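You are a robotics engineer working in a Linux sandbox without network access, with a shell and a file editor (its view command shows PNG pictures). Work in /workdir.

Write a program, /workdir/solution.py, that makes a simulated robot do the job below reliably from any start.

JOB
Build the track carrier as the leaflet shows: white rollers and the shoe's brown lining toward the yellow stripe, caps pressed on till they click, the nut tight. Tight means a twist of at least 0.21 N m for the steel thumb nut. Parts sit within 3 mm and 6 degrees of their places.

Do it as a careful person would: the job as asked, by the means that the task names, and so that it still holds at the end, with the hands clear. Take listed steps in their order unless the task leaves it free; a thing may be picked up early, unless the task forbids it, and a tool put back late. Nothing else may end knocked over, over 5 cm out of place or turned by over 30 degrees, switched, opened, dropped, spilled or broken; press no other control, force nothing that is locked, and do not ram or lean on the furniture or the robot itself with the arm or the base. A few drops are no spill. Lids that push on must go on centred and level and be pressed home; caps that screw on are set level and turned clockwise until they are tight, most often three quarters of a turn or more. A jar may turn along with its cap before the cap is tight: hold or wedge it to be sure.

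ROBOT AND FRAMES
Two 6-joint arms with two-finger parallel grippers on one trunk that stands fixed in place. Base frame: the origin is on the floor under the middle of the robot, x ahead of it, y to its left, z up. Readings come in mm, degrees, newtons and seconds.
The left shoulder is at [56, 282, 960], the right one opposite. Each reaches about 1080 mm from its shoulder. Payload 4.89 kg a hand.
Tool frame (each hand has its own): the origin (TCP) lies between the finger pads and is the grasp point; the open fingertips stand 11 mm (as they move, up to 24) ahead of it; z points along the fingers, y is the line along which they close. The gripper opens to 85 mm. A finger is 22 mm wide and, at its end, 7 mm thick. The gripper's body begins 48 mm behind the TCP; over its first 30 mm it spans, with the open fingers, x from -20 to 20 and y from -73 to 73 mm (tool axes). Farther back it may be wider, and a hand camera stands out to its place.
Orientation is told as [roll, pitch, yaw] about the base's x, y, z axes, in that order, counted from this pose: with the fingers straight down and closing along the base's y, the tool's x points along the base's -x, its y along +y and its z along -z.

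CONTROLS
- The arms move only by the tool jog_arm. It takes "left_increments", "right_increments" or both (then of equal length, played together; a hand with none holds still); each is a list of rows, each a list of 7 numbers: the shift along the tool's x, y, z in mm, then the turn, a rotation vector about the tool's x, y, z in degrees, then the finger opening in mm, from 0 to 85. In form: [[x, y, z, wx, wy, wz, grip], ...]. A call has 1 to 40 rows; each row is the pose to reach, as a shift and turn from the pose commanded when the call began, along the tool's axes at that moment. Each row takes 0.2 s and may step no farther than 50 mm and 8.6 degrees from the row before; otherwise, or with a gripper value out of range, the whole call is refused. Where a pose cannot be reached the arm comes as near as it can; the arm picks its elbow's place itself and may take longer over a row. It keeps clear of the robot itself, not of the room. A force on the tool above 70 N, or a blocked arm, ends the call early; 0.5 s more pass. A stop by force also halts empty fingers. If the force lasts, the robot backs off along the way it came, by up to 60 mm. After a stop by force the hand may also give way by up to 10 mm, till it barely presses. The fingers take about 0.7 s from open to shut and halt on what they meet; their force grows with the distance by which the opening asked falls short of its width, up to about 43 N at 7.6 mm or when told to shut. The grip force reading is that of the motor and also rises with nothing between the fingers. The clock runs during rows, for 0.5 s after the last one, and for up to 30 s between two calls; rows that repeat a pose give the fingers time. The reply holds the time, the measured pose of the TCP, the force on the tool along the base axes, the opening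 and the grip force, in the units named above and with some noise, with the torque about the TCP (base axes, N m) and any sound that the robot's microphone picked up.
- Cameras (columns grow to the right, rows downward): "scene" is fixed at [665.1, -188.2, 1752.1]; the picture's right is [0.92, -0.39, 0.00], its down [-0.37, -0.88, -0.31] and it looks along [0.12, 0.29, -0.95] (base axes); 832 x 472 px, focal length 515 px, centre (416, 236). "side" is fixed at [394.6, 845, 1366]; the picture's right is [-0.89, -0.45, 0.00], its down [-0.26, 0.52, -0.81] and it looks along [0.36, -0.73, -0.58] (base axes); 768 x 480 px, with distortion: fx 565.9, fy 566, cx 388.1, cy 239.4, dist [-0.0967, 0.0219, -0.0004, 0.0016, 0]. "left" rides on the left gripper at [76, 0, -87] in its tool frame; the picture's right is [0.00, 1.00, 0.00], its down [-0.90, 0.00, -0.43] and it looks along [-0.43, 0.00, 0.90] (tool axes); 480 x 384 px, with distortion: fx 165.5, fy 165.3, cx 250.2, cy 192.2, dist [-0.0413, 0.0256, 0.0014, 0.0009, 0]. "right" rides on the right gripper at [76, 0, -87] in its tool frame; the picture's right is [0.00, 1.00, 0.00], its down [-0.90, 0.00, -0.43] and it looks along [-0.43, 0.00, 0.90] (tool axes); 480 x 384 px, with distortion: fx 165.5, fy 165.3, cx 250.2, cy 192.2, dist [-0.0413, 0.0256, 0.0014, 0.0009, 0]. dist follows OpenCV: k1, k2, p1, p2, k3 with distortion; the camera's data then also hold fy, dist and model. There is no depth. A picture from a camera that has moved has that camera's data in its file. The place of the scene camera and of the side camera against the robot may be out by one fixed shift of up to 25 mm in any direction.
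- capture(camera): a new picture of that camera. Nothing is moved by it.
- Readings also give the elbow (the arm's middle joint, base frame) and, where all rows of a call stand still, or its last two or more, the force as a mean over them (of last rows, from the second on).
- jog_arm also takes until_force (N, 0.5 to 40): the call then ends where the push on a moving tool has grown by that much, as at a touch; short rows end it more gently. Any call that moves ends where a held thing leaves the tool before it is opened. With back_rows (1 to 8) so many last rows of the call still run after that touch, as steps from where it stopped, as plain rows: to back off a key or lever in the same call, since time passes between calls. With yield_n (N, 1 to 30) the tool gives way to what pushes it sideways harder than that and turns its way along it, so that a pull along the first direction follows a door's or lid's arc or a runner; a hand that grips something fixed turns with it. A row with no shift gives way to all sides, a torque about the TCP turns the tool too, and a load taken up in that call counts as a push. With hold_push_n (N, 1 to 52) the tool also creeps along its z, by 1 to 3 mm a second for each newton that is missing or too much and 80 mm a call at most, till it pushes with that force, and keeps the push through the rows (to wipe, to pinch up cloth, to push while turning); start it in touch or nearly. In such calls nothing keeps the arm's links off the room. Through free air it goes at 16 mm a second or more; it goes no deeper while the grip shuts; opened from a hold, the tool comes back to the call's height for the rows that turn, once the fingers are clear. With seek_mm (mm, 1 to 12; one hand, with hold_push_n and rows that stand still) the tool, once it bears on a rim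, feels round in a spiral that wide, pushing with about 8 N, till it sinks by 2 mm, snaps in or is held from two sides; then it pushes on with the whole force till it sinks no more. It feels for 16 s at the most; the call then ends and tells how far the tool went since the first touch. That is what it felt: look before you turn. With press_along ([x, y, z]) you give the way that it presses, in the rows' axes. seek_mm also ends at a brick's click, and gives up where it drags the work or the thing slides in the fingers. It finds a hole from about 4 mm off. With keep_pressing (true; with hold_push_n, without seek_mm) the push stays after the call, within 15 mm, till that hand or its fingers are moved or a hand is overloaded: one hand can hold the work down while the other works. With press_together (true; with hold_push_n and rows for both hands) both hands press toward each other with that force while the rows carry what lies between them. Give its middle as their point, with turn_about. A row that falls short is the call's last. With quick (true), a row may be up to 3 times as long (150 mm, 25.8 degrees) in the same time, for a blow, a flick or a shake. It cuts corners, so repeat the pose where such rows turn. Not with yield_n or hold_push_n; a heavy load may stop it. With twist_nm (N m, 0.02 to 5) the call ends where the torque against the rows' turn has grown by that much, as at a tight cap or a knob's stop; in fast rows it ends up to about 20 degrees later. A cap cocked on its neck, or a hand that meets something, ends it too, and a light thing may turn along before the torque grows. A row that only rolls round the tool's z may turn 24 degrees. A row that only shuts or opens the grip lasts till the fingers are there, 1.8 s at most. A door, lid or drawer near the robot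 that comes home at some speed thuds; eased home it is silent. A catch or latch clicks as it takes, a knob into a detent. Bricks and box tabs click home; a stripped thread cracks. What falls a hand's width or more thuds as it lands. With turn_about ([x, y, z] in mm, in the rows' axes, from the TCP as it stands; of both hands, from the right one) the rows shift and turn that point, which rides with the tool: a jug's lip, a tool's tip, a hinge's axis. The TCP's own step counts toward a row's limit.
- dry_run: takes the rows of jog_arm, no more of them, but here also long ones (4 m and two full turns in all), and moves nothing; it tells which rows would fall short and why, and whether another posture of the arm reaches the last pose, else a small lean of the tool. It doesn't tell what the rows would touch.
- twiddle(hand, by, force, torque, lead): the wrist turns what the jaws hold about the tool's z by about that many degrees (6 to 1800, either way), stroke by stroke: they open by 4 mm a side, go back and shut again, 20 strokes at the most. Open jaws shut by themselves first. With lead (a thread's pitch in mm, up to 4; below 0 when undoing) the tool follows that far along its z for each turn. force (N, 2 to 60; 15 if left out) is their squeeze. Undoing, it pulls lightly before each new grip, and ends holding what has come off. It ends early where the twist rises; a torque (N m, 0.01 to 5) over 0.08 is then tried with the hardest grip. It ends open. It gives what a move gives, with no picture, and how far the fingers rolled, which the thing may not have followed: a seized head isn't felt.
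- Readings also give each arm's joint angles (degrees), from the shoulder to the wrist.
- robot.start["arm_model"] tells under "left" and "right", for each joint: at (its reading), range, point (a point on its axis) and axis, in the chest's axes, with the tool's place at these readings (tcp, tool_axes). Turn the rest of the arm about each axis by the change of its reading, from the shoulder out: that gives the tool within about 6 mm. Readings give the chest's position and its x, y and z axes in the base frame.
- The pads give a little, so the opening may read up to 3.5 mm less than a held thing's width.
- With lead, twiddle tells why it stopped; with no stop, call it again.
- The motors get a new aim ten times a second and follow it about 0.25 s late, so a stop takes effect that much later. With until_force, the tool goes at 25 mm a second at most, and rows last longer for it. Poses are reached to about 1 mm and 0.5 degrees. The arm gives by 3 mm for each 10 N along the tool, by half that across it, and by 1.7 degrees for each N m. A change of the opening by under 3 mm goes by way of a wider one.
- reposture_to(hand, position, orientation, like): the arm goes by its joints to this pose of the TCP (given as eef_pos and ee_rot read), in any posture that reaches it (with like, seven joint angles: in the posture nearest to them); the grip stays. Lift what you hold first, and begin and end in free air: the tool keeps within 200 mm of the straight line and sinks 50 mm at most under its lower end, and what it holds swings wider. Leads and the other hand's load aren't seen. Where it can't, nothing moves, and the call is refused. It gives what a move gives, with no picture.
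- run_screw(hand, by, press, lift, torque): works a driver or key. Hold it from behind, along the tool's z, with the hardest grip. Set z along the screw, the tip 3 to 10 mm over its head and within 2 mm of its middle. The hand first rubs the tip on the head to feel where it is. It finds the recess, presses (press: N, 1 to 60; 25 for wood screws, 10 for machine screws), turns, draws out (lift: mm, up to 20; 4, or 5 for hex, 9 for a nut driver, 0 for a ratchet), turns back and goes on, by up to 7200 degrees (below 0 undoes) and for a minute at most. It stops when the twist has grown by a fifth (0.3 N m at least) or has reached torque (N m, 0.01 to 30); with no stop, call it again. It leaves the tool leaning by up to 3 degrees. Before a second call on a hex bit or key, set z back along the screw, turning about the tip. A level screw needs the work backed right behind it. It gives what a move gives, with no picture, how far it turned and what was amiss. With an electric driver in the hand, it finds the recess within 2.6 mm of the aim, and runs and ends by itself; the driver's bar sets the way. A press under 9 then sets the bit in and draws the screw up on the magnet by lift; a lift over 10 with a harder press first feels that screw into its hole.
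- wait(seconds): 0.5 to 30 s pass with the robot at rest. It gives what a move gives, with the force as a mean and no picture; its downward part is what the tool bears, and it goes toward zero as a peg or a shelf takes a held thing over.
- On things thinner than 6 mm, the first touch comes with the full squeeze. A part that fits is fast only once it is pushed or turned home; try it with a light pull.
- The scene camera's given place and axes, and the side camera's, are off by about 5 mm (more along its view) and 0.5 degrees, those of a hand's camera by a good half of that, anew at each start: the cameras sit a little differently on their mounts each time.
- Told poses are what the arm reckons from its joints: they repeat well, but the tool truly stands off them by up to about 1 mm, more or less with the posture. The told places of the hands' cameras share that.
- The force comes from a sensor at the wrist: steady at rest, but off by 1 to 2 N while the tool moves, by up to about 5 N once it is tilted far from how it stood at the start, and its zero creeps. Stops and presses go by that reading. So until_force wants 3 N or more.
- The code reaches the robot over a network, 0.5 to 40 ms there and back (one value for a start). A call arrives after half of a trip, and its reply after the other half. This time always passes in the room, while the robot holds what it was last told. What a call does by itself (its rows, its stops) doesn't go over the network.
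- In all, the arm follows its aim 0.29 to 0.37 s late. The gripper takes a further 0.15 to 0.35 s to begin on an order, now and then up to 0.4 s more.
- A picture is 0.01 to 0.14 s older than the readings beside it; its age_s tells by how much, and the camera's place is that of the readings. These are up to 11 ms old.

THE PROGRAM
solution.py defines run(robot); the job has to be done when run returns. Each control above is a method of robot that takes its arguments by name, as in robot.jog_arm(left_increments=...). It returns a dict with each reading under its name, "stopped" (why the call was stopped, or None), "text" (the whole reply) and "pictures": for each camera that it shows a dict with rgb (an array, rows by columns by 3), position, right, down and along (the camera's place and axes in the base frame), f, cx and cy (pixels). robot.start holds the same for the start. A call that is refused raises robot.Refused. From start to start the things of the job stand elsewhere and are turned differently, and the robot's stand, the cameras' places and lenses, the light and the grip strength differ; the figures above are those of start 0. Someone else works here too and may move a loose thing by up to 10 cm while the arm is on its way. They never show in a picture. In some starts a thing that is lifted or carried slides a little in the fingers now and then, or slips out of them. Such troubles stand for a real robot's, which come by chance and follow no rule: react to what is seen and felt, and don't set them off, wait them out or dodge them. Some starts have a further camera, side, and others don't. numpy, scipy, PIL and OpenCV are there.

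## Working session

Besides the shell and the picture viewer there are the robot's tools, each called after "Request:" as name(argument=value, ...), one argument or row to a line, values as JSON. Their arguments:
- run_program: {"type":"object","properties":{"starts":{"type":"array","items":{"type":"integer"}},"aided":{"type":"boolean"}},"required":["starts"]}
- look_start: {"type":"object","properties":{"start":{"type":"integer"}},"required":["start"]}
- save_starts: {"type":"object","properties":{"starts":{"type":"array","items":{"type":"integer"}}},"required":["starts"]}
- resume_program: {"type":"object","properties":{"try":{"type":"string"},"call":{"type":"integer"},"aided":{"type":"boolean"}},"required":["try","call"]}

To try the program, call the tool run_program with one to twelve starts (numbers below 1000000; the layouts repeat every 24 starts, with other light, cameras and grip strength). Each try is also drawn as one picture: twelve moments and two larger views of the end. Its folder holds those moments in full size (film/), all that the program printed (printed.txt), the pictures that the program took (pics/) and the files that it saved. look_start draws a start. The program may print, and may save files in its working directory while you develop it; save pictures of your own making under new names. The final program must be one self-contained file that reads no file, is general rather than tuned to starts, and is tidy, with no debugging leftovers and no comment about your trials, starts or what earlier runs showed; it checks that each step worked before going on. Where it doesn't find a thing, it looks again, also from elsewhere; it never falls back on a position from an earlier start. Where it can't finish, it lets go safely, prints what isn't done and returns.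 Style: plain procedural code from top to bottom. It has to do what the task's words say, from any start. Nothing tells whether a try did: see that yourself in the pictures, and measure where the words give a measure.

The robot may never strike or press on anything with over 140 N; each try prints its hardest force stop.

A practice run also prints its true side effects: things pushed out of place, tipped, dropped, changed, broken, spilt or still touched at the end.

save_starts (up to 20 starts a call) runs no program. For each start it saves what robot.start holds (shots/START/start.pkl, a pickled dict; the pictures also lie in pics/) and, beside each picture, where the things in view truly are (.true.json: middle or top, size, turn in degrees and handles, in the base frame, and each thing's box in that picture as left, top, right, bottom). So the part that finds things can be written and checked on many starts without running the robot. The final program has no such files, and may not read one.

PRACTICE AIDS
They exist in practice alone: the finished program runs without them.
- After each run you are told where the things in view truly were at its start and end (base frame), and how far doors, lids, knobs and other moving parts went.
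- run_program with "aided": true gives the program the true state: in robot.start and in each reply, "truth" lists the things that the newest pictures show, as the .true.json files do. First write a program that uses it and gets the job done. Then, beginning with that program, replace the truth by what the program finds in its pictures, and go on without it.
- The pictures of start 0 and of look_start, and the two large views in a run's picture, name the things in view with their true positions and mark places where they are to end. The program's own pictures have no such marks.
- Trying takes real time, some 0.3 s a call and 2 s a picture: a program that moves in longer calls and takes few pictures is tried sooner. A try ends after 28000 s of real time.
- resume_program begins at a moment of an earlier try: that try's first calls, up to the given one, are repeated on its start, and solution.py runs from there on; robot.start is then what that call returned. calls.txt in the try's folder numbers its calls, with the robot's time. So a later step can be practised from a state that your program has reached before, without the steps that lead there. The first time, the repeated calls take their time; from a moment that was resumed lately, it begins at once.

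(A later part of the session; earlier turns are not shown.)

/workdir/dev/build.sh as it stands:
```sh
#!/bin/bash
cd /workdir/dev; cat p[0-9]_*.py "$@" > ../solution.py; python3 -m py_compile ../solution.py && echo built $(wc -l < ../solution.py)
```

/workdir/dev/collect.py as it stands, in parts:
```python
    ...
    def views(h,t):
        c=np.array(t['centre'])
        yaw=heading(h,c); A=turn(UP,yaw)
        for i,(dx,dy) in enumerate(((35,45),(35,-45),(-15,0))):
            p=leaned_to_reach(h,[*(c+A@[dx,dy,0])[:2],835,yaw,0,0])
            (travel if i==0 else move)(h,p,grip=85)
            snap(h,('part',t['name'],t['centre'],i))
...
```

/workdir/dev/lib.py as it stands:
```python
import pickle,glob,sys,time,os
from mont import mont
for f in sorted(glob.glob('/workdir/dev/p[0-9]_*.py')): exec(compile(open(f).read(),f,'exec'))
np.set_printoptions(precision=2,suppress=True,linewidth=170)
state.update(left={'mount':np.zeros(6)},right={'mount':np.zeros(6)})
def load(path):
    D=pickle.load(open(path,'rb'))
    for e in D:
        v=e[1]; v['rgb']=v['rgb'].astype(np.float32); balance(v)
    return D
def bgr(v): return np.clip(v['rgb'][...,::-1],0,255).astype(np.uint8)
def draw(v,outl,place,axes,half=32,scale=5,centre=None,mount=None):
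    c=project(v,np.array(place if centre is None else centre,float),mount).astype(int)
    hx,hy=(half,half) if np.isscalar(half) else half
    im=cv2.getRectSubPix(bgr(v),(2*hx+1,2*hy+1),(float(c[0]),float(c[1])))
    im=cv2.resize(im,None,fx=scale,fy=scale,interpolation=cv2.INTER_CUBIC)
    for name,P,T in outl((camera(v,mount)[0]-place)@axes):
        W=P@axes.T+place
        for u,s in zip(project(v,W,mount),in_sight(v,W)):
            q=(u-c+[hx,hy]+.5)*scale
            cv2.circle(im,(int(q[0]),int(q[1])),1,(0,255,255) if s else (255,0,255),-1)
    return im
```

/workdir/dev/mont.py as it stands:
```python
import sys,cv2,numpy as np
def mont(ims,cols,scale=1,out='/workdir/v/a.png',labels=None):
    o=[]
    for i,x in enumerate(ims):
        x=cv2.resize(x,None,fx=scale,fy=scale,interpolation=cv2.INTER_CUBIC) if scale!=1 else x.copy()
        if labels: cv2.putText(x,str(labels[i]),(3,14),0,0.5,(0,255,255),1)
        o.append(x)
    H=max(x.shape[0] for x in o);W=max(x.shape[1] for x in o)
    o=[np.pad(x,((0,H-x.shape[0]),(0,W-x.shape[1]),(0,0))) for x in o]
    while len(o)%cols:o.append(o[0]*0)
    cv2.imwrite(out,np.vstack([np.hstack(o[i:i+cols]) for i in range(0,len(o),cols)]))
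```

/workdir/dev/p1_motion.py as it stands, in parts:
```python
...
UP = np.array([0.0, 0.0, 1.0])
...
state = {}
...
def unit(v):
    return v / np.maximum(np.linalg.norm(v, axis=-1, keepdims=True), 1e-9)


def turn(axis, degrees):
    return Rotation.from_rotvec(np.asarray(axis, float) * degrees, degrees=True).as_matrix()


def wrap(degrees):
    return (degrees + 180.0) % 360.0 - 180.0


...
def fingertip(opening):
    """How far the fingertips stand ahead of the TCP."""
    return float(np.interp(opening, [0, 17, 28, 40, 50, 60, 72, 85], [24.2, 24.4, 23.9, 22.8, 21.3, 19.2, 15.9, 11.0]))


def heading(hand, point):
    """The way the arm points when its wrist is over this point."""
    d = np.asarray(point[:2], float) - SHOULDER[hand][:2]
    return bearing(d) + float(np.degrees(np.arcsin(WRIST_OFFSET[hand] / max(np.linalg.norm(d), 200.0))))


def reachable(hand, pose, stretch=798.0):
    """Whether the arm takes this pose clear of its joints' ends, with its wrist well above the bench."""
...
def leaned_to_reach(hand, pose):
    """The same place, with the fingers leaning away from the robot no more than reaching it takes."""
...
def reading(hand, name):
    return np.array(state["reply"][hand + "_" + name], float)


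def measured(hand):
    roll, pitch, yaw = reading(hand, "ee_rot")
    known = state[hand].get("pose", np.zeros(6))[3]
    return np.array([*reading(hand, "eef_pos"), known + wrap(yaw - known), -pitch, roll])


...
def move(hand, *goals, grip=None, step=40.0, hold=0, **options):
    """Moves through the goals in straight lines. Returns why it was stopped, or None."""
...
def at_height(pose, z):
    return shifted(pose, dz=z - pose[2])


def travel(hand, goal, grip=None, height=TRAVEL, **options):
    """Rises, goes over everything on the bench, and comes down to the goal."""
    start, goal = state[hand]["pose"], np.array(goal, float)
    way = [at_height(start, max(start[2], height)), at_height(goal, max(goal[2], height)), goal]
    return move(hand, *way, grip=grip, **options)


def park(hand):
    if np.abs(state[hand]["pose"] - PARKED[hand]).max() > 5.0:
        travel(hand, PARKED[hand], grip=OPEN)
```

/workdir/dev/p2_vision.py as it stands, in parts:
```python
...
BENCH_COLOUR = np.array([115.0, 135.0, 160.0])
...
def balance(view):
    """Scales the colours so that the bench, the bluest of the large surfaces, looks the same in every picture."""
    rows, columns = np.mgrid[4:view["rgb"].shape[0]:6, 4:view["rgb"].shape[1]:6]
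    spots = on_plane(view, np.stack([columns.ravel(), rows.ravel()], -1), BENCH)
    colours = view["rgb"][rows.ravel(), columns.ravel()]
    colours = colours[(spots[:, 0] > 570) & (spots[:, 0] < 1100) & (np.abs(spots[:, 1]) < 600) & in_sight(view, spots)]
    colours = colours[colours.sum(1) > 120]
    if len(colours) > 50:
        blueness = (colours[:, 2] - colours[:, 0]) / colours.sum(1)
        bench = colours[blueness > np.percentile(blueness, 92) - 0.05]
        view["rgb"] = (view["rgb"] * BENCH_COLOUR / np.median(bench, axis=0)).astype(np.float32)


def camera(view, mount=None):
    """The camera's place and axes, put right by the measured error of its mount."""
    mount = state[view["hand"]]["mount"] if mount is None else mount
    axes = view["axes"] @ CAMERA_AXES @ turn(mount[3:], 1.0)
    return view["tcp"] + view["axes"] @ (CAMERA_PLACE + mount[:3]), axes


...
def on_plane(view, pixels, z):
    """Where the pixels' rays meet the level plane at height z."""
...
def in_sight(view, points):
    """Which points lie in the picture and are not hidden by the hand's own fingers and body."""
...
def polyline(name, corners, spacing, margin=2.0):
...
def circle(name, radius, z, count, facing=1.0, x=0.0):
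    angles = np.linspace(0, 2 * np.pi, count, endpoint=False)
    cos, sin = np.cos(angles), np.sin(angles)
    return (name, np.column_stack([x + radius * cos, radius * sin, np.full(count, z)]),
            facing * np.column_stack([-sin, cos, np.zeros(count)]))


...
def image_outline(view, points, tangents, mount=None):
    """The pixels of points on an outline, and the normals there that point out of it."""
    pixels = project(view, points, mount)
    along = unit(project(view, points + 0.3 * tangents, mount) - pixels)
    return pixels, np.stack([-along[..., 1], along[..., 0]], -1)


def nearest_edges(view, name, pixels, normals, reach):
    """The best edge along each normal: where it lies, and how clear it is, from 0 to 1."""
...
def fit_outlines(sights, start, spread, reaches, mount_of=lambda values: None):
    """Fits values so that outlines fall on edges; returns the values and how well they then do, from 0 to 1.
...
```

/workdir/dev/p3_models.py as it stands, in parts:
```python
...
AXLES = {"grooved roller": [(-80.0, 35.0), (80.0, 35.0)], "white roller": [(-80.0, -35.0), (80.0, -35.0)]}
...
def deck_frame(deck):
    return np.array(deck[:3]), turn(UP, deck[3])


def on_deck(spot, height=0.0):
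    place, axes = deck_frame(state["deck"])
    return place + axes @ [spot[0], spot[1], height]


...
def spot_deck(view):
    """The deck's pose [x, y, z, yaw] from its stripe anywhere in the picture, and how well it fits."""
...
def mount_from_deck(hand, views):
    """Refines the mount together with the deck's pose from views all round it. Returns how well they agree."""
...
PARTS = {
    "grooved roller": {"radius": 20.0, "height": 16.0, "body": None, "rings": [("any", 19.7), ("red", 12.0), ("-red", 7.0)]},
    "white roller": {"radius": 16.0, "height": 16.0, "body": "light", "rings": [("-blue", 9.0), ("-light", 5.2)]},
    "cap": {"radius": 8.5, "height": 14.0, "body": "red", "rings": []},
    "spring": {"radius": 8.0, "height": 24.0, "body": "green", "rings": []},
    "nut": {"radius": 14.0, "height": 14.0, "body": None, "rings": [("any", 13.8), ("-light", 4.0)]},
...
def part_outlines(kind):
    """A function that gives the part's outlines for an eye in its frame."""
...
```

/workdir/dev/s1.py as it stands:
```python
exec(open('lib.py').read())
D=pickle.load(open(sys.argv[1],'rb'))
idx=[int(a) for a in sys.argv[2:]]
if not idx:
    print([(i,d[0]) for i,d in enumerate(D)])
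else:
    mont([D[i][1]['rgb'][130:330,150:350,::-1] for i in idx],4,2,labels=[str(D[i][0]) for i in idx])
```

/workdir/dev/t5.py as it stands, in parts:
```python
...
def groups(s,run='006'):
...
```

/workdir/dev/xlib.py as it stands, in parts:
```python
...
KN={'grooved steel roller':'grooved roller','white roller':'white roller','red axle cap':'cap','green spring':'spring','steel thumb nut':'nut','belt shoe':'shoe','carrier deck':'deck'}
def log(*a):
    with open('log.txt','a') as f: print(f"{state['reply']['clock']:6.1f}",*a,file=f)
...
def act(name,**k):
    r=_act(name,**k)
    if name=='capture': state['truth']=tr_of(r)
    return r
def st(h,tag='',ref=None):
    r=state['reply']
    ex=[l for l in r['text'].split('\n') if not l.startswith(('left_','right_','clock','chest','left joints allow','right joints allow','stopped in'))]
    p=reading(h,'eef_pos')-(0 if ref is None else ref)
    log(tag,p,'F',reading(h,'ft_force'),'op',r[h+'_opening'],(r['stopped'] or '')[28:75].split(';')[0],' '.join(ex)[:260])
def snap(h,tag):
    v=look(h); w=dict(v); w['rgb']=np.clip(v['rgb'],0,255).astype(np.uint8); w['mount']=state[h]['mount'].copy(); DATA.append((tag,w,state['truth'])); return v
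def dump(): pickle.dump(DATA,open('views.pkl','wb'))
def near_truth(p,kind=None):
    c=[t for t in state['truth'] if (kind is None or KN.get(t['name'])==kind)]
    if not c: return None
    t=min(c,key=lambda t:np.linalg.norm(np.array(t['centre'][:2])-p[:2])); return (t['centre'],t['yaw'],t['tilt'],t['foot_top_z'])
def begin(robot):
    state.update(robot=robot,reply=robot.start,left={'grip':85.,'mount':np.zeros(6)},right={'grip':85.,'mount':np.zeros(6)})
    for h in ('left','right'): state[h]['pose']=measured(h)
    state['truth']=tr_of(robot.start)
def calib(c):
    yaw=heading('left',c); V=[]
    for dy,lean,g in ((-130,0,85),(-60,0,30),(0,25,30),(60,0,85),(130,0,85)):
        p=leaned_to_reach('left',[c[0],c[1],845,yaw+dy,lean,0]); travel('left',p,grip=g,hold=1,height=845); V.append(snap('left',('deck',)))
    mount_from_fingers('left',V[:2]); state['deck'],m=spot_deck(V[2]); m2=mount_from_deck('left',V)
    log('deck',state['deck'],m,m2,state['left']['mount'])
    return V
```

```bash
cd /workdir; cat runs/008_start7/log.txt
```

```text
  21.9 deck [898.43 163.41 754.2   60.28] 0.7483637706194668 0.7344771991940319 [-0.82  1.    6.65  0.04  0.22 -0.02]
  34.3 gripped grooved steel roller x offset in tool 0.17 40.0
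  42.2     (-1.5, 0) from [-1.4 -0.1] to [-1.2 -0.3 20.5] F [-0.2  -0.46  1.1 ] STOP []
  45.3     (-0.75, 0) from [-0.9  0.2] to [-0.7  0.2 20.4] F [ 0.01 -0.22  0.2 ] STOP []
  48.6     (0, 0) from [0.3 0.1] to [-0.2  0.1 19.9] F [ 0.11 -1.2   0.3 ] STOP []
  51.8     (0.75, 0) from [0.7 0.2] to [ 0.8  0.3 20.5] F [0.  0.  1.1] STOP []
  54.9     (1.5, 0) from [1.1 0. ] to [ 1.  -0.1 20.2] F [ 0.07 -0.53  0.4 ] STOP []
  58.5     (0, -1.5) from [ 0.5 -1.4] to [ 0.1 -1.3 14.3] F [ 0.  0. -1.]  []
  62.1     (0, -0.75) from [ 0.2 -1.2] to [ 0.1 -1.2 13.8] F [ 0.01 -0.22 -0.7 ]  []
  65.4     (0, 0.75) from [0.8 0.5] to [ 0.9  0.4 20.1] F [ 0.01 -0.22  0.2 ] STOP []
  68.6     (0, 1.5) from [-0.1  1.1] to [-0.5  1.5 20.2] F [ 0.47 -0.42  0.9 ] STOP []
  88.8 seek [-0.07 -0.48 -0.2 ] F [ 4.  -1.3  6.2] op 39.5  the left tool went since the first touch: [-0.2, -0.2, -4.0]
  92.4    truth ([828.0, 111.0, 765.0], -102.0, 0, [757.0, 773.0]) target [828.37 111.28 754.2 ]
 103.2 gripped red axle cap x offset in tool -0.49 16.4
 110.1     (-1.5, 0) from [-2.   0.7] to [-1.7  0.5 26.4] F [ 0.58 -0.82  1.3 ] STOP []
 113.7     (-0.75, 0) from [-1.3  1.1] to [-1.3  0.  25.8] F [-0.22 -0.82  1.1 ] STOP []
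 117.2     (0, 0) from [0.3 1.3] to [-0.   0.9 26.7] F [-0.22 -0.82  1.  ] STOP []
 120.8     (0.75, 0) from [1.4 0.2] to [ 1.3  0.  27.2] F [0.12 0.19 1.7 ] STOP []
 124.2     (1.5, 0) from [1.2 0.4] to [ 1.3  0.1 27.1] F [ 0.1  -0.17  1.5 ] STOP []
 127.8     (0, -1.5) from [-0.  -1.8] to [-0.3 -1.6 26.3] F [-0.1   0.98  0.8 ] STOP []
 131.4     (0, -0.75) from [ 0.5 -0.4] to [-0.  -0.7 25.9] F [-0.94  0.04  1.1 ] STOP []
 135.1     (0, 0.75) from [0.1 0.5] to [-0.2  0.1 26.2] F [-0.56 -0.43  1.2 ] STOP []
 138.5     (0, 1.5) from [0.4 2.2] to [ 0.5  2.1 27.3] F [-0.15  0.26  1.2 ] STOP []
 158.6 seek [-2.07 -2.78 20.3 ] F [ 3.9 -1.7  8.9] op 16.4  the left tool went since the first touch: [-2.3, -2.0, -0.1]
 160.4 push10 [-2.07 -2.48 20.2 ] F [ 3.6 -1.8  8.9] op 16.4  
 162.3 push14 [-2.07 -2.28 19.2 ] F [ 1.9 -1.4 14.4] op 16.4  heard: snap
 164.2 push18 [-2.07 -2.28 19.  ] F [ 1.1 -1.  18.2] op 16.4  
 166.1 push22 [-1.97 -2.28 18.7 ] F [-0.3 -0.6 21.7] op 16.4  
 167.9 push26 [-1.97 -2.38 18.7 ] F [-1.  -0.2 25.5] op 16.4  
 170.9    truth ([827.0, 109.0, 781.0], 14.0, 0, [774.0, 788.0]) target [828.37 111.28 754.2 ]
 173.7 touch [-2.07 -0.38 -0.  ] F [ 0.1 -0.4  2.4] op 0.0 : the force on the tool changed by as much as w 
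 175.5 push10 [-1.87 -0.38 -0.1 ] F [-2.5 -1.7 10.3] op 0.0  
 177.4 push20 [-1.67 -0.18 -0.2 ] F [-3.1 -1.6 20.7] op 0.0  
 179.3 push30 [-1.27 -0.58 -0.3 ] F [-5.7 -0.3 30.9] op 0.0  
 181.1 push40 [-0.57 -0.78 -0.6 ] F [-6.9 -0.4 39.5] op 0.0  
 183.0 push50 [-0.17 -1.18 -0.7 ] F [-8.2 -0.3 49.2] op 0.0  
 187.2    truth ([827.0, 109.0, 781.0], 14.0, 0, [774.0, 788.0]) target [828.37 111.28 754.2 ]
```

```bash
cd /workdir/dev; cat > s2.py <<'EOF'
exec(open('lib.py').read())
for run in ('007','008'):
  D=pickle.load(open(f'../runs/{run}_start7/views.pkl','rb'))
  deck=np.array([898.43,163.41,754.2,60.28])
  for i,(tag,v,tr) in enumerate(D[:17]):
    v['rgb']=v['rgb'].astype(np.float32); state['left']['mount']=v['mount'] if i>4 else D[5][1]['mount']
    if tag[0] in('deck','hover','left'):
        d,m=fit_outlines([(v,deck_outlines,deck_frame)],deck,[5,5,.01,3],(4,2,1.5)); state['deck']=d
        o=[run,i,tag,d-deck,round(m,2),'off',v['tcp']-v['pose'][:3]]
        if tag[0]=='hover':
            s=min([(x,y) for x in(-80,80) for y in(-35,35)],key=lambda s:np.linalg.norm((on_deck(s)-v['tcp'])[:2]))
            A=turn(UP,v['pose'][3]); o+=['axle rel tcp',((on_deck(s)-v['tcp'])@A)[:2], 'pose',v['pose'][:3]]
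            k='grooved roller' if v['opening']>36 else 'white roller' if v['opening']>25 else 'cap'
            c=v['tcp']-[0,0,fingertip(v['opening'])+(2.5 if run=='007' else 1.5)-PARTS[k]['height']/2]
            x,m=fit_outlines([(v,part_outlines(k),lambda x:(x,np.eye(3)))],c,[3,3,.01],(4,2,1.5)); o+=['part rel',((x-v['tcp'])@A)[:2],round(m,2)]
        if tag[0]=='left' and tag[1]!='cap':
            s=min([(x,y) for x in(-80,80) for y in(-35,35)],key=lambda s:np.linalg.norm((on_deck(s)-v['tcp'])[:2]))
            x,m=fit_outlines([(v,part_outlines(tag[1]),lambda x:(x,np.eye(3)))],on_deck(s,10.8),[3,3,.01],(4,2,1.5)); o+=['part on deck',((x-d[:3])@turn(UP,d[3]))[:2],round(m,2)]
        print(*o)
EOF
python3 s2.py
```

```text
007 0 ('deck',) [0.05 0.07 0.   0.17] 0.63 off [-0.09  0.96 -0.52]
007 1 ('deck',) [ 0.05 -0.05 -0.    0.03] 0.75 off [-0.83  0.95 -0.72]
007 2 ('deck',) [ 0.07  0.01 -0.    0.11] 0.75 off [-0.88  0.52 -0.68]
007 3 ('deck',) [ 0.07 -0.13 -0.    0.07] 0.71 off [-0.8   0.05 -0.6 ]
007 4 ('deck',) [-0.08 -0.12  0.    0.15] 0.71 off [-0.2   0.09 -0.46]
007 7 ('hover',) [-1.26 -0.16 -0.    1.36] 0.48 off [-0.99  0.11 -0.32] axle rel tcp [-0.48 -1.26] pose [828.5 110.4 812.9] part rel [ 1.86 -0.03] 0.46
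007 8 ('left', 'grooved roller') [-1.38  0.21  0.    0.63] 0.57 off [-0.89  0.28 -0.12] part on deck [-79.16  33.46] 0.57
007 11 ('hover',) [-0.9   0.33 -0.   -0.27] 0.66 off [-1.11  0.11 -0.24] axle rel tcp [ 0.44 -0.34] pose [907.8 250.2 812.6] part rel [ 1.37 -0.14] 0.52
007 12 ('left', 'grooved roller') [-0.76  0.67 -0.   -0.08] 0.7 off [-0.82  0.48 -0.41] part on deck [80.2  33.54] 0.63
007 15 ('hover',) [-1.08  0.59  0.   -0.32] 0.18 off [-1.    0.06 -0.25] axle rel tcp [0.25 1.52] pose [889.8  76.2 812.4] part rel [1.71 0.18] 0.53
007 16 ('left', 'white roller') [-0.44  1.84 -0.   -0.11] 0.59 off [-0.93  0.32 -0.45] part on deck [-80.78 -35.48] 0.63
008 0 ('deck',) [0.03 0.15 0.   0.04] 0.62 off [-0.09  0.96 -0.52]
008 1 ('deck',) [-0.05 -0.1  -0.   -0.06] 0.76 off [-0.83  0.95 -0.72]
008 2 ('deck',) [ 0.07 -0.   -0.   -0.01] 0.75 off [-0.88  0.52 -0.68]
008 3 ('deck',) [ 0.01  0.04 -0.   -0.02] 0.72 off [-0.89  0.15 -0.65]
008 4 ('deck',) [-0.06 -0.14  0.    0.03] 0.72 off [-0.26 -0.1  -0.53]
008 6 ('hover',) [-0.67 -0.2  -0.    1.14] 0.5 off [-0.75  0.16 -0.29] axle rel tcp [-0.16 -2.05] pose [827.8 110.7 813.2] part rel [ 0.39 -0.02] 0.49
008 7 ('left', 'grooved roller') [-1.02 -0.4  -0.   -0.77] 0.59 off [-0.83 -0.11 -0.41] part on deck [-79.9   33.64] 0.58
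008 9 ('hover',) [-2.35 -0.56  0.    0.18] 0.68 off [-1.09  0.27 -0.56] axle rel tcp [-1.11 -0.82] pose [827.1 111.6 814.8] part rel [2.46 0.93] 0.29
008 10 ('hover',) [-1.53 -0.31  0.   -0.02] 0.61 off [-0.64  0.22 -0.35] axle rel tcp [-0.64  0.48] pose [828.2 111.1 807.7] part rel [1.55 0.84] 0.31
008 13 ('left', 'cap') [-3.45 -1.82  0.   -0.01] 0.57 off [-0.68  0.1  -0.4 ]
008 14 ('left', 'cap') [-4.26 -1.55  0.    0.31] 0.49 off [-0.81  0.31 -0.13]
```

```bash
cd /workdir/dev; cat > x3.py <<'EOF'

def run(robot):
    begin(robot); T=state['truth']; h='left'
    park('right')
    dk=[t for t in T if t['name']=='carrier deck'][0]
    calib(np.array(dk['centre']))
    def parts(kind):
        return sorted([t for t in T if KN.get(t['name'])==kind and t['tilt']==0 and reachable(h,[*t['centre'][:2],770,heading(h,t['centre']),0,0])],key=lambda t:t['centre'][0])
    def yaw_for(p,base):
        w=heading(h,p); return min([base+180*k for k in range(-3,4)],key=lambda y:abs(y-w))
    def pick(t,width,yaw,clear=1.5,twice=True):
        c=np.array(t['centre']); z=t['foot_top_z'][0]+clear+fingertip(width); a=None
        if twice:
            travel(h,[c[0],c[1],z+25,yaw+90,0,0],grip=width+16); move(h,[c[0],c[1],z,yaw+90,0,0]); move(h,grip=0); a=reading(h,'eef_pos'); move(h,grip=width+16)
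        else: travel(h,[c[0],c[1],z+25,yaw,0,0],grip=width+16)
        move(h,[c[0],c[1],z,yaw,0,0]); move(h,grip=0); b=reading(h,'eef_pos')
        dx=0 if a is None else ((a-b)@turn(UP,yaw))[0]
        log('gripped',t['name'],'x offset',round(dx,2),reading(h,'opening'))
        snap(h,('grip',t['name'],dx,b[2]-t['foot_top_z'][0]))
        move(h,[c[0],c[1],850,yaw,0,0])
        return b[2]-t['foot_top_z'][0],dx
    def refit(yaw):
        c=on_deck((0,0))-turn(UP,yaw)@[45,0,0]
        travel(h,[c[0],c[1],850,yaw,0,0],height=850); v=snap(h,('refit',))
        d,m=fit_outlines([(v,deck_outlines,deck_frame)],state['deck'],[5,5,.01,3],(5,3,1.5)); log('refit',d-state['deck'],round(m,2)); state['deck']=d
        return v['tcp']-v['pose'][:3]
    def insert(spot,yaw,below,inhand,top,seat,f=7):
        off=refit(yaw); ref=on_deck(spot)+[0,0,below]-off*[1,1,0]-turn(UP,yaw)@[*inhand,0]
        move(h,[ref[0],ref[1],850,yaw,0,0],[*(ref+[0,0,top+4]),yaw,0,0]); snap(h,('hover',)); A=turn(UP,yaw)
        def rel(tag): st(h,'  '+tag+str(((reading(h,'eef_pos')-ref)@A).round(1)))
        rel('hover')
        move(h,[*(ref+[0,0,seat-3]),yaw,0,0],step=2.5,until_force=f); rel('down')
        for k in range(2):
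          if reading(h,'eef_pos')[2]-ref[2]>seat+4:
            move(h,hold=3,hold_push_n=8,seek_mm=3); rel('seek')
        return ref
    def leave(width,p,kind):
        move(h,grip=width+10); move(h,at_height(state[h]['pose'],850)); snap(h,('left',kind)); log('   truth',near_truth(p,kind),'target',p)
    dyaw=state['deck'][3]
    for kind,w in (('grooved roller',40),('white roller',32)):
        spots=[(x,33.5 if y>0 else -35.3) for x,y in AXLES[kind] if reachable(h,[*on_deck((x,y))[:2],850,heading(h,on_deck((x,y))),0,0])]
        for t,s in zip(parts(kind),spots):
            below,dx=pick(t,w,heading(h,t['centre'])); yaw=yaw_for(on_deck(s),dyaw)
            insert(s,yaw,below,(dx,0),27,2.8); leave(w,on_deck(s),kind)
    for t,s in zip(parts('spring'),[(-35,-1),(35,-1)]):
        below,dx=pick(t,16,heading(h,t['centre']),9); yaw=yaw_for(on_deck(s),dyaw)
        insert(s,yaw,below,(dx,0),36,0); leave(16,on_deck(s),'spring')
    def around(tag):
        c=on_deck((0,0)); w=heading(h,c)
        for dy in (-120,-45,45,120):
            q=c-turn(UP,w+dy)@[45,0,0]; travel(h,leaned_to_reach(h,[q[0],q[1],845,w+dy,0,0]),grip=85,height=850); snap(h,(tag,))
    around('around')
    t=parts('shoe')[0]; yaw=yaw_for(t['centre'],t['yaw']); flip=abs(wrap(yaw-t['yaw']))>90
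    below,dx=pick(t,32,yaw,twice=False); yaw=dyaw+180*flip; yaw=heading(h,on_deck((0,0)))+wrap(yaw-heading(h,on_deck((0,0))))
    insert((0,-1),yaw,below,(0.5,-2 if flip else 2),51,24); leave(32,on_deck((0,0)),'shoe')
    around('around2')
    t=parts('nut')[0]; below,dx=pick(t,28,heading(h,t['centre']),3); yaw=yaw_for(on_deck((0,0)),dyaw+90)
    ref=insert((0,-1),yaw,below,(dx,0),51,46)
    for k in range(5):
        r=act('twiddle',hand=h,by=720,force=15,torque=0.25,lead=1.25); st(h,'twiddle',ref); log('   ',r['text'].split('\n')[-3:],reading(h,'wrist_torque'),reading(h,'ee_rot'))
        state[h]['pose']=measured(h); snap(h,('tw',)); log('   truth',near_truth(ref,'nut'),near_truth(ref,'deck'),near_truth(ref,'shoe'))
        if 'twist' in r['text']: break
    leave(28,on_deck((0,0)),'nut')
    around('around3')
    dump()
EOF
./build.sh xlib.py x3.py
```

```text
built 588
```

Request:
run_program(
  starts=[3],
  aided=true,
)

```text
start 3: the program ran to its end; ended at 366 s after 122 calls; force stops 0; side effects: none; picture: runs/009_start3/film.png
truly, at the start (base frame, mm): carrier deck middle [902.0, 162.0, 773.0], turned -118.0 degrees; grooved steel roller middle [965.0, 346.0, 753.0], turned 154.0 degrees; grooved steel roller middle [694.0, 195.0, 748.0], turned 91.0 degrees; white roller middle [831.0, 504.0, 753.0], turned 155.0 degrees; white roller middle [735.0, 514.0, 748.0], turned 53.0 degrees; green spring middle [685.0, 80.0, 752.0], turned 63.0 degrees; green spring middle [759.0, 172.0, 752.0], turned 128.0 degrees; belt shoe middle [686.0, 354.0, 747.0], turned -136.0 degrees; red axle cap middle [772.0, -161.0, 755.0], turned -14.0 degrees; red axle cap middle [674.0, -13.0, 747.0], turned -179.0 degrees; red axle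 cap middle [932.0, -218.0, 747.0], turned 160.0 degrees; red axle cap middle [965.0, -30.0, 747.0], turned 173.0 degrees; steel thumb nut middle [652.0, -170.0, 747.0], turned 116.0 degrees; kit board middle [825.0, -110.0, 744.0], turned -90.0 degrees
truly, at the end (base frame, mm): carrier deck middle [901.0, 161.0, 773.0], turned -119.0 degrees; grooved steel roller middle [965.0, 346.0, 753.0], turned 154.0 degrees; grooved steel roller middle [694.0, 195.0, 748.0], turned 91.0 degrees; white roller middle [831.0, 504.0, 753.0], turned 155.0 degrees; white roller middle [911.0, 248.0, 765.0], turned 95.0 degrees; green spring middle [919.0, 192.0, 766.0], turned 142.0 degrees; green spring middle [884.0, 130.0, 766.0], turned -163.0 degrees; belt shoe middle [900.0, 162.0, 785.0], turned -119.0 degrees; red axle cap middle [772.0, -161.0, 755.0], turned -14.0 degrees; red axle cap middle [674.0, -13.0, 747.0], turned -179.0 degrees; red axle cap middle [932.0, -218.0, 747.0], turned 160.0 degrees; red axle cap middle [965.0, -30.0, 747.0], turned 173.0 degrees; steel thumb nut middle [901.0, 161.0, 799.0], turned -33.0 degrees; kit board middle [825.0, -110.0, 744.0], turned -90.0 degrees; leaflet middle [1197.0, 111.0, 873.0], turned -85.0 degrees; kit board middle [881.0, 406.0, 744.0], turned -97.0 degrees
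```

```bash
cd /workdir; cat runs/009_start3/log.txt
```

```text
  22.1 deck [ 903.68  160.24  754.2  -118.43] 0.774386512419015 0.724227947346386 [-1.    0.21  1.3  -0.02 -0.02 -0.33]
  33.6 gripped white roller x offset 0.16 31.2
  38.2 refit [ 0.18 -0.07  0.   -0.36] 0.6
  40.1   hover[ 0.1  0.2 30.3] [910.9 247.9 809.2] F [-0.3 -0.2 -1. ] op 31.2  
  43.4   down[-0.5  0.5  2.7] [910.4 247.5 781.6] F [-1.1  0.4  5.7] op 31.2  
  46.4    truth ([910.0, 248.0, 765.0], 96.0, 0, [757.0, 773.0]) target [911.45 247.28 754.2 ]
  57.2 gripped green spring x offset 0.76 15.5
  61.3 refit [-0.08  0.2   0.   -0.21] 0.59
  63.5   hover[-0.3 -0.  39.9] [919.1 190.9 827.5] F [-0.2  0.5 -0.8] op 15.5  
  68.2   down[ 0.  -0.1 -0. ] [919.3 191.2 787.6] F [0.  1.  0.2] op 15.5 ): the force on the tool changed by as much as  
  71.3    truth ([919.0, 192.0, 766.0], 142.0, 0, [754.0, 778.0]) target [919.86 191.47 754.2 ]
  81.3 gripped green spring x offset -0.51 15.5
  85.2 refit [ 0.02 -0.02  0.    0.29] 0.61
  86.2   hover[ 0.2  0.1 40.4] [886.  131.2 827.6] F [ 0.2 -0.3 -0.4] op 15.5  
  90.5   down[-0.8  0.1 -0.3] [885.5 130.3 786.9] F [-2.2 -2.7  5.5] op 15.5  
  93.2    truth ([885.0, 130.0, 766.0], -162.0, 0, [754.0, 778.0]) target [886.09 130.14 754.2 ]
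 115.8 gripped belt shoe x offset 0 32.0
 119.7 refit [0.18 0.34 0.   0.17] 0.57
 120.9   hover[-0.3  0.2 54.4] [900.4 162.2 832.7] F [ 0.  -0.3 -0.7] op 32.0  
 124.4   down[-0.6  0.1 24. ] [900.3 161.8 802.3] F [-2.  -2.   5.2] op 32.0  
 127.1    truth ([901.0, 163.0, 785.0], -118.0, 0, [778.0, 792.0]) target [903.97 160.69 754.2 ]
 155.2 gripped steel thumb nut x offset -0.04 28.0
 159.7 refit [ 0.06 -0.47  0.    0.05] 0.83
 160.9   hover[ 0.3  0.2 55.1] [903.4 160.6 836.7] F [ 0.1  0.6 -0.8] op 28.0  
 162.7   down[ 0.1  0.4 49.6] [903.3 160.8 831.2] F [-0.7  0.2 -0.1] op 28.0 : the force on the tool changed by as much as w 
 214.8 twiddle [-0.24  0.47 46.  ] F [-0.3  0.1 -0.6] op 41.5  fingers rolled: 720.0 strokes: 6
 214.8     ['chest axes: [[1.0, 0.0, 0.0], [0.0, 1.0, 0.0], [0.0, 0.0, 1.0]]', 'fingers rolled: 720.0', 'strokes: 6'] [-0.01 -0.04 -0.01] [ -0.6   0.2 -28.7]
 214.8    truth ([903.0, 161.0, 804.0], 124.0, 0, [797.0, 811.0]) ([903.0, 161.0, 773.0], -118.0, 0, [740.0, 805.0]) ([901.0, 163.0, 785.0], -118.0, 0, [778.0, 792.0])
 269.0 twiddle [-0.54  0.17 43.3 ] F [-0.6 -0.2  0.1] op 41.5  fingers rolled: 720.0 strokes: 6
 269.0     ['chest axes: [[1.0, 0.0, 0.0], [0.0, 1.0, 0.0], [0.0, 0.0, 1.0]]', 'fingers rolled: 720.0', 'strokes: 6'] [ 0.05 -0.09 -0.02] [ -1.2   0.1 -28.5]
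 269.0    truth ([902.0, 161.0, 802.0], 125.0, 0, [795.0, 809.0]) ([902.0, 161.0, 773.0], -119.0, 0, [740.0, 805.0]) ([900.0, 163.0, 785.0], -119.0, 0, [778.0, 792.0])
 323.6 twiddle [-1.24  0.27 40.7 ] F [-0.5 -0.6 -0.8] op 41.5  fingers rolled: 720.0 strokes: 6
 323.6     ['chest axes: [[1.0, 0.0, 0.0], [0.0, 1.0, 0.0], [0.0, 0.0, 1.0]]', 'fingers rolled: 720.0', 'strokes: 6'] [ 0.09 -0.05  0.01] [ -1.    0.  -28.6]
 323.6    truth ([902.0, 161.0, 799.0], 125.0, 0, [792.0, 806.0]) ([902.0, 161.0, 773.0], -119.0, 0, [740.0, 805.0]) ([900.0, 163.0, 785.0], -119.0, 0, [778.0, 792.0])
 349.5 twiddle [-1.54  0.37 39.9 ] F [-0.4 -0.7 -0.5] op 42.0 to the torque asked for fingers rolled: 152.0 strokes: 4 stopped: the twist at the wrist rose to the torque asked for
 349.5     ['fingers rolled: 152.0', 'strokes: 4', 'stopped: the twist at the wrist rose to the torque asked for'] [ 0.11 -0.04 -0.02] [ -1.3   0.1 -16.8]
 349.5    truth ([901.0, 161.0, 799.0], -33.0, 0, [792.0, 806.0]) ([901.0, 161.0, 773.0], -119.0, 0, [740.0, 805.0]) ([900.0, 162.0, 785.0], -119.0, 0, [778.0, 792.0])
 351.6    truth ([901.0, 161.0, 799.0], -33.0, 0, [792.0, 806.0]) target [904.03 160.22 754.2 ]
```

```bash
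cd /workdir/dev; python3 s1.py ../runs/009_start3/views.pkl | sed 's/np.float64//g' | cut -c1-1500; python3 - <<'EOF'
exec(open('/workdir/dev/lib.py').read())
D=pickle.load(open('../runs/009_start3/views.pkl','rb'))
I=[i for i,d in enumerate(D) if d[0][0] in('around','around2','around3')]
I=[I[0],I[1],I[4],I[5],I[8],I[9]]+[i for i,d in enumerate(D) if d[0][0]=='grip'][1:5:1][1:]
mont([D[i][1]['rgb'][50:300,110:390,::-1] for i in I],3,1.8,labels=[str(D[i][0][:2]) for i in I])
EOF
```

```text
[(0, ('deck',)), (1, ('deck',)), (2, ('deck',)), (3, ('deck',)), (4, ('deck',)), (5, ('grip', 'white roller', (0.16039441108178032), (24.700000000000045))), (6, ('refit',)), (7, ('hover',)), (8, ('left', 'white roller')), (9, ('grip', 'green spring', (0.7621694676548881), (33.39999999999998))), (10, ('refit',)), (11, ('hover',)), (12, ('left', 'spring')), (13, ('grip', 'green spring', (-0.5095314500904727), (33.0))), (14, ('refit',)), (15, ('hover',)), (16, ('left', 'spring')), (17, ('around',)), (18, ('around',)), (19, ('around',)), (20, ('around',)), (21, ('grip', 'belt shoe', 0, (24.100000000000023))), (22, ('refit',)), (23, ('hover',)), (24, ('left', 'shoe')), (25, ('around2',)), (26, ('around2',)), (27, ('around2',)), (28, ('around2',)), (29, ('grip', 'steel thumb nut', (-0.03541235187902287), (27.399999999999977))), (30, ('refit',)), (31, ('hover',)), (32, ('tw',)), (33, ('tw',)), (34, ('tw',)), (35, ('tw',)), (36, ('left', 'nut')), (37, ('around3',)), (38, ('around3',)), (39, ('around3',)), (40, ('around3',))]
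```

View /workdir/v/a.png

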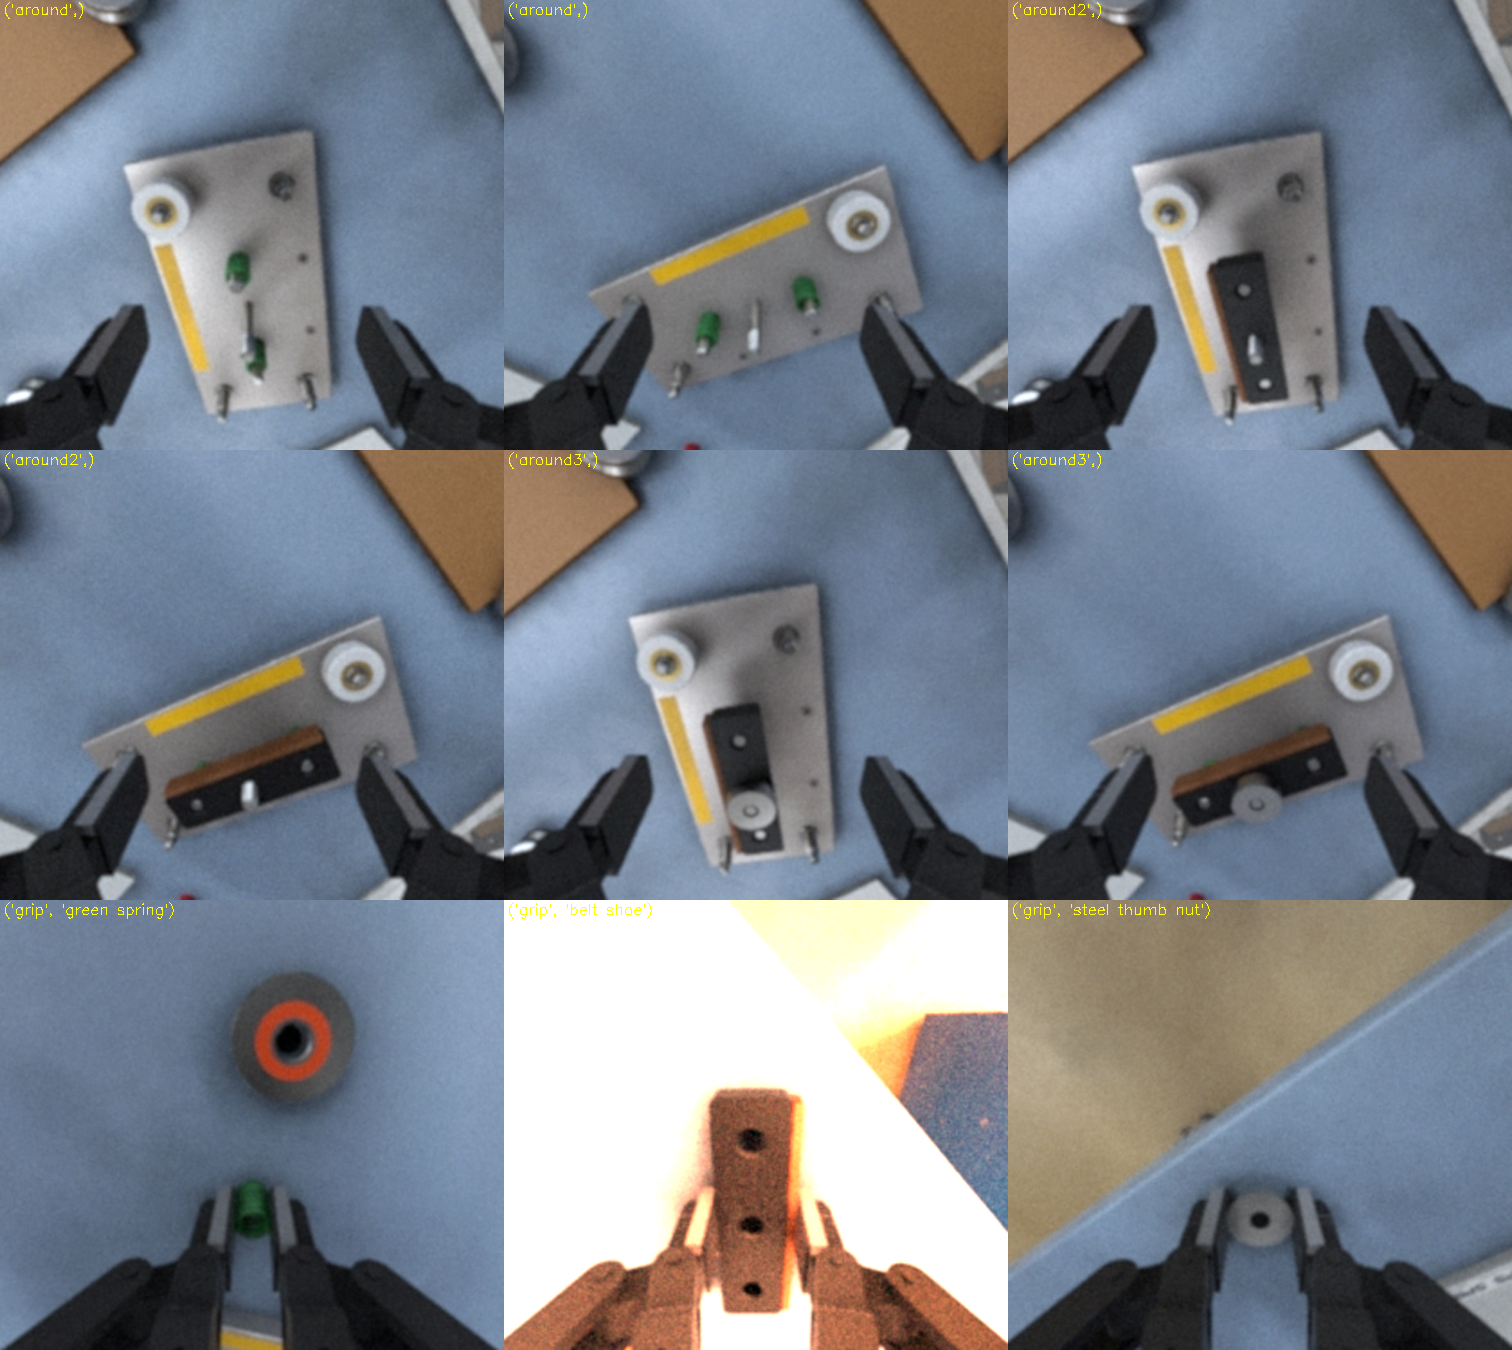

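```bash
cd /workdir/dev; python3 - <<'EOF'
s=open('p2_vision.py').read()
old=s[s.index("    colours = colours[colours.sum(1) > 120]"):s.index("def camera(")]
new='''    if len(colours) > 100:
        colours = colours[colours.sum(1) > 0.5 * np.percentile(colours.sum(1), 75)]
        blueness = (colours[:, 2] - colours[:, 0]) / colours.sum(1)
        bench = colours[np.abs(blueness - np.percentile(blueness, 80)) < 0.03]
        view["rgb"] = (view["rgb"] * BENCH_COLOUR / np.median(bench, axis=0)).astype(np.float32)


'''
open('p2_vision.py','w').write(s.replace(old,new))
EOF
cat > g1.py <<'EOF'
exec(open('lib.py').read())
M=pickle.load(open('mounts.pkl','rb'))
R=[];G=[]
for s in M:
    D=load(f'../runs/006_start{s}/views.pkl'); state['left']['mount']=M[s]['left']
    V=[v for t,v,_ in D if t[0]=='deck']; state['deck'],_=spot_deck(V[2]); mount_from_deck('left',V)
    place,A=deck_frame(state['deck'])
    tr=[x for x in [t for tg,vv,t in D if vv is V[2]][0] if x['name']=='carrier deck'][0]
    E=[('yellow',(-55,-53),(55,-53),0),('yellow',(55,-53),(55,-41),0),('yellow',(55,-41),(-55,-41),0),('yellow',(-55,-41),(-55,-53),0)]
    c=[(-107.2,-54.4),(107.2,-54.4),(107.2,54.4),(-107.2,54.4),(-107.2,-54.4)]
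    E+=[('warm',a,b,-.7) for a,b in zip(c,c[1:])]
    row=[]
    for n,a,b,z in E:
        o=[]
        for v in V:
            _,P,T=polyline(n,[(*a,z),(*b,z)],2.0,3); eye=(camera(v)[0]-place)@A; N=np.cross(T[0],UP)
            if n=='warm' and (eye-P[0])@N>-4: continue
            W=P@A.T+place; ok=in_sight(v,W)
            if ok.sum()<2: continue
            px,nr=image_outline(v,W[ok],T[ok]@A.T); e,cl=nearest_edges(v,n,px,nr,3)
            d=((on_plane(v,e,place[2]+z)-W[ok])@A)@N
            o+=list(d[cl>.3])
        row.append(np.median(o) if o else np.nan)
    R.append(row+list(((np.array(tr['centre'])-place)@A)[:2])+list((np.array(tr['centre'])-place)[:2]))
print(np.array(R)); print(np.nanmean(R,0))
EOF
python3 g1.py
```

```text
[[ 0.   -0.02 -0.04 -0.14 -0.91 -0.    0.09  0.14  0.23 -1.95 -0.83  1.79]
 [-0.11  0.   -0.16 -0.14 -0.99 -0.05  0.47  0.05 -0.06 -1.9  -1.64  0.95]
 [-0.21 -0.29 -0.15 -0.42 -0.84  0.01 -0.09  0.01 -0.43 -0.3  -0.35  0.4 ]
 [-0.08 -0.25 -0.13 -0.08 -0.93 -0.04  0.43  0.03 -0.86  0.36  0.36  0.86]
 [-0.2  -0.29 -0.32 -0.33 -0.95 -0.03  0.32  0.17  0.11  0.01  0.01 -0.11]
 [-0.02  0.11 -0.08 -0.13 -0.5   0.05 -0.08  0.05  1.89 -1.17  2.22  0.04]
 [-0.14 -0.36 -0.29 -0.28 -0.59  0.22  0.4   0.04 -1.65 -0.46  0.49 -1.63]
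 [ 0.09 -0.21  0.05  0.63 -0.79  0.3  -0.01 -0.28 -0.62 -0.25 -0.66  0.08]]
[-0.08 -0.16 -0.14 -0.11 -0.81  0.06  0.19  0.03 -0.17 -0.71 -0.05  0.3 ]
```

```bash
cd /workdir/dev; cat > g2.py <<'EOF'
exec(open('lib.py').read())
D=load('../runs/009_start3/views.pkl'); state['left']['mount']=D[6][1]['mount']
def mk(sy,y0,y1):
  def f(eye):
    o=[polyline("yellow", [(-54.9, sy-5.9, 0), (54.9, sy-5.9, 0), (54.9, sy+5.9, 0), (-54.9, sy+5.9, 0), (-54.9, sy-5.9, 0)], 1.6)]
    for a,b in (((-107.2,y0),(-60,y0)),((60,y0),(107.2,y0)),((107.2,y0),(107.2,y1)),((107.2,y1),(-107.2,y1)),((-107.2,y1),(-107.2,y0))):
        a,b=np.array([*a,-.7]),np.array([*b,-.7])
        if (eye - a) @ np.cross(unit(b - a), UP) < -4.0: o.append(polyline("warm", [a, b], 4.0, 4.0))
    return o
  return f
f=mk(-47,-55.4,54.5)
for tag,items in (('around',[('white roller',(-80,-35,10.8)),('spring',(-35,0,12)),('spring',(35,0,12))]),('around2',[('white roller',(-80,-35,10.8)),('hole',(-35,0,38)),('hole',(35,0,38))]),('around3',[('white roller',(-80,-35,10.8)),('nut',(0,0,45))])):
    V=[v for t,v,_ in D if t[0]==tag]
    d0=np.array([903.5,160.3,754.2,-118.4]) if tag!='around3' else np.array([902,160.3,754.2,-119])
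    ds=[fit_outlines([(v,f,deck_frame)],d0,[5,5,.01,3],(5,3,1.5)) for v in V]
    print(tag,[(d[0]-d0)[[0,1,3]] for d in ds])
    for k,c in items:
        o=part_outlines(k) if k!='hole' else (lambda eye:[circle('light',4,-1,16)])
        S=[(v,o,lambda x,d=d[0]:(d[:3]+turn(UP,d[3])@x,np.eye(3))) for v,d in zip(V,ds)]
        x,m=fit_outlines(S,c,[3,3,3],(4,2,1.5)); print('  ',k,x,round(m,2))
    o=[]
    for v,(d,_) in zip(V,ds):
        place,A=deck_frame(d)
        for a,b in (((-107,-55.4),(-60,-55.4)),((60,-55.4),(107,-55.4))):
            _,P,T=polyline('warm',[(*a,-.7),(*b,-.7)],2.0,3); eye=(camera(v)[0]-place)@A; N=np.cross(T[0],UP)
            if (eye-P[0])@N>-4: continue
            W=P@A.T+place; ok=in_sight(v,W)
            if ok.sum()<2: continue
            px,nr=image_outline(v,W[ok],T[ok]@A.T); e,cl=nearest_edges(v,'warm',px,nr,3)
            o.append(np.median((((on_plane(v,e,place[2]-.7)-W[ok])@A)@N)[cl>.3]))
    print('   -y edge',np.array(o))
EOF
python3 g2.py
```

```text
around [array([ 0.05, -0.46, -0.03]), array([ 0.8 ,  0.07, -0.06]), array([ 0.33,  0.24, -0.1 ]), array([-0.75, -0.76,  0.26])]
   white roller [-80.29 -34.67  10.63] 0.51
   spring [-35.    -1.23  16.72] 0.27
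   spring [35.6  -1.51 16.97] 0.23
   -y edge [ 0.5  -0.55 -1.31]
around2 [array([-0.1 , -0.36, -0.02]), array([ 0.48,  0.17, -0.06]), array([ 0.64,  0.08, -0.04]), array([-0.89, -0.43,  0.66])]
   white roller [-80.28 -34.69  10.75] 0.52
   hole [-35.41  -0.36  35.27] 0.52
   hole [35.52 -1.64 36.92] 0.51
   -y edge [ 0.99 -1.61 -0.39 -0.68]
around3 [array([ 0.69, -0.92,  0.02]), array([ 1.27, -0.52, -0.01]), array([ 1.15, -0.41, -0.03]), array([-0.7 , -1.21,  0.75])]
   white roller [-80.27 -34.67  10.45] 0.51
   nut [-0.13 -1.28 45.01] 0.47
   -y edge [ 1.16 -2.51 -0.82 -0.65]
```

```bash
cd /workdir/dev; cat > g3.py <<'EOF'
exec(open('t5.py').read().split("if __name__")[0])
G=[]
for s in M:
    for kind,tr,V in groups(s):
        for v in V: v['mount']=M[s][v['hand']]
        G.append((s,kind,tr,V))
pickle.dump([(s,k,t,[{**v,'rgb':np.clip(v['rgb'],0,255).astype(np.uint8)} for v in V]) for s,k,t,V in G],open('groups.pkl','wb'))
ims=[];lab=[]
for kind in ('cap','spring'):
    L=[g for g in G if g[1]==kind]
    L=[g for g in L if g[2]['tilt']==0][:7:3]+[g for g in L if g[2]['tilt']>0][:3]
    for s,k,tr,V in L:
        state[V[0]['hand']]['mount']=V[0]['mount']
        for v in V:
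            ims.append(draw(v,lambda e:[],np.array(tr['centre']),np.eye(3),half=19,scale=4)); lab.append(f"{s} {tr['tilt']}")
mont(ims,9,labels=lab)
EOF
python3 g3.py
```

```text
(no output)
```

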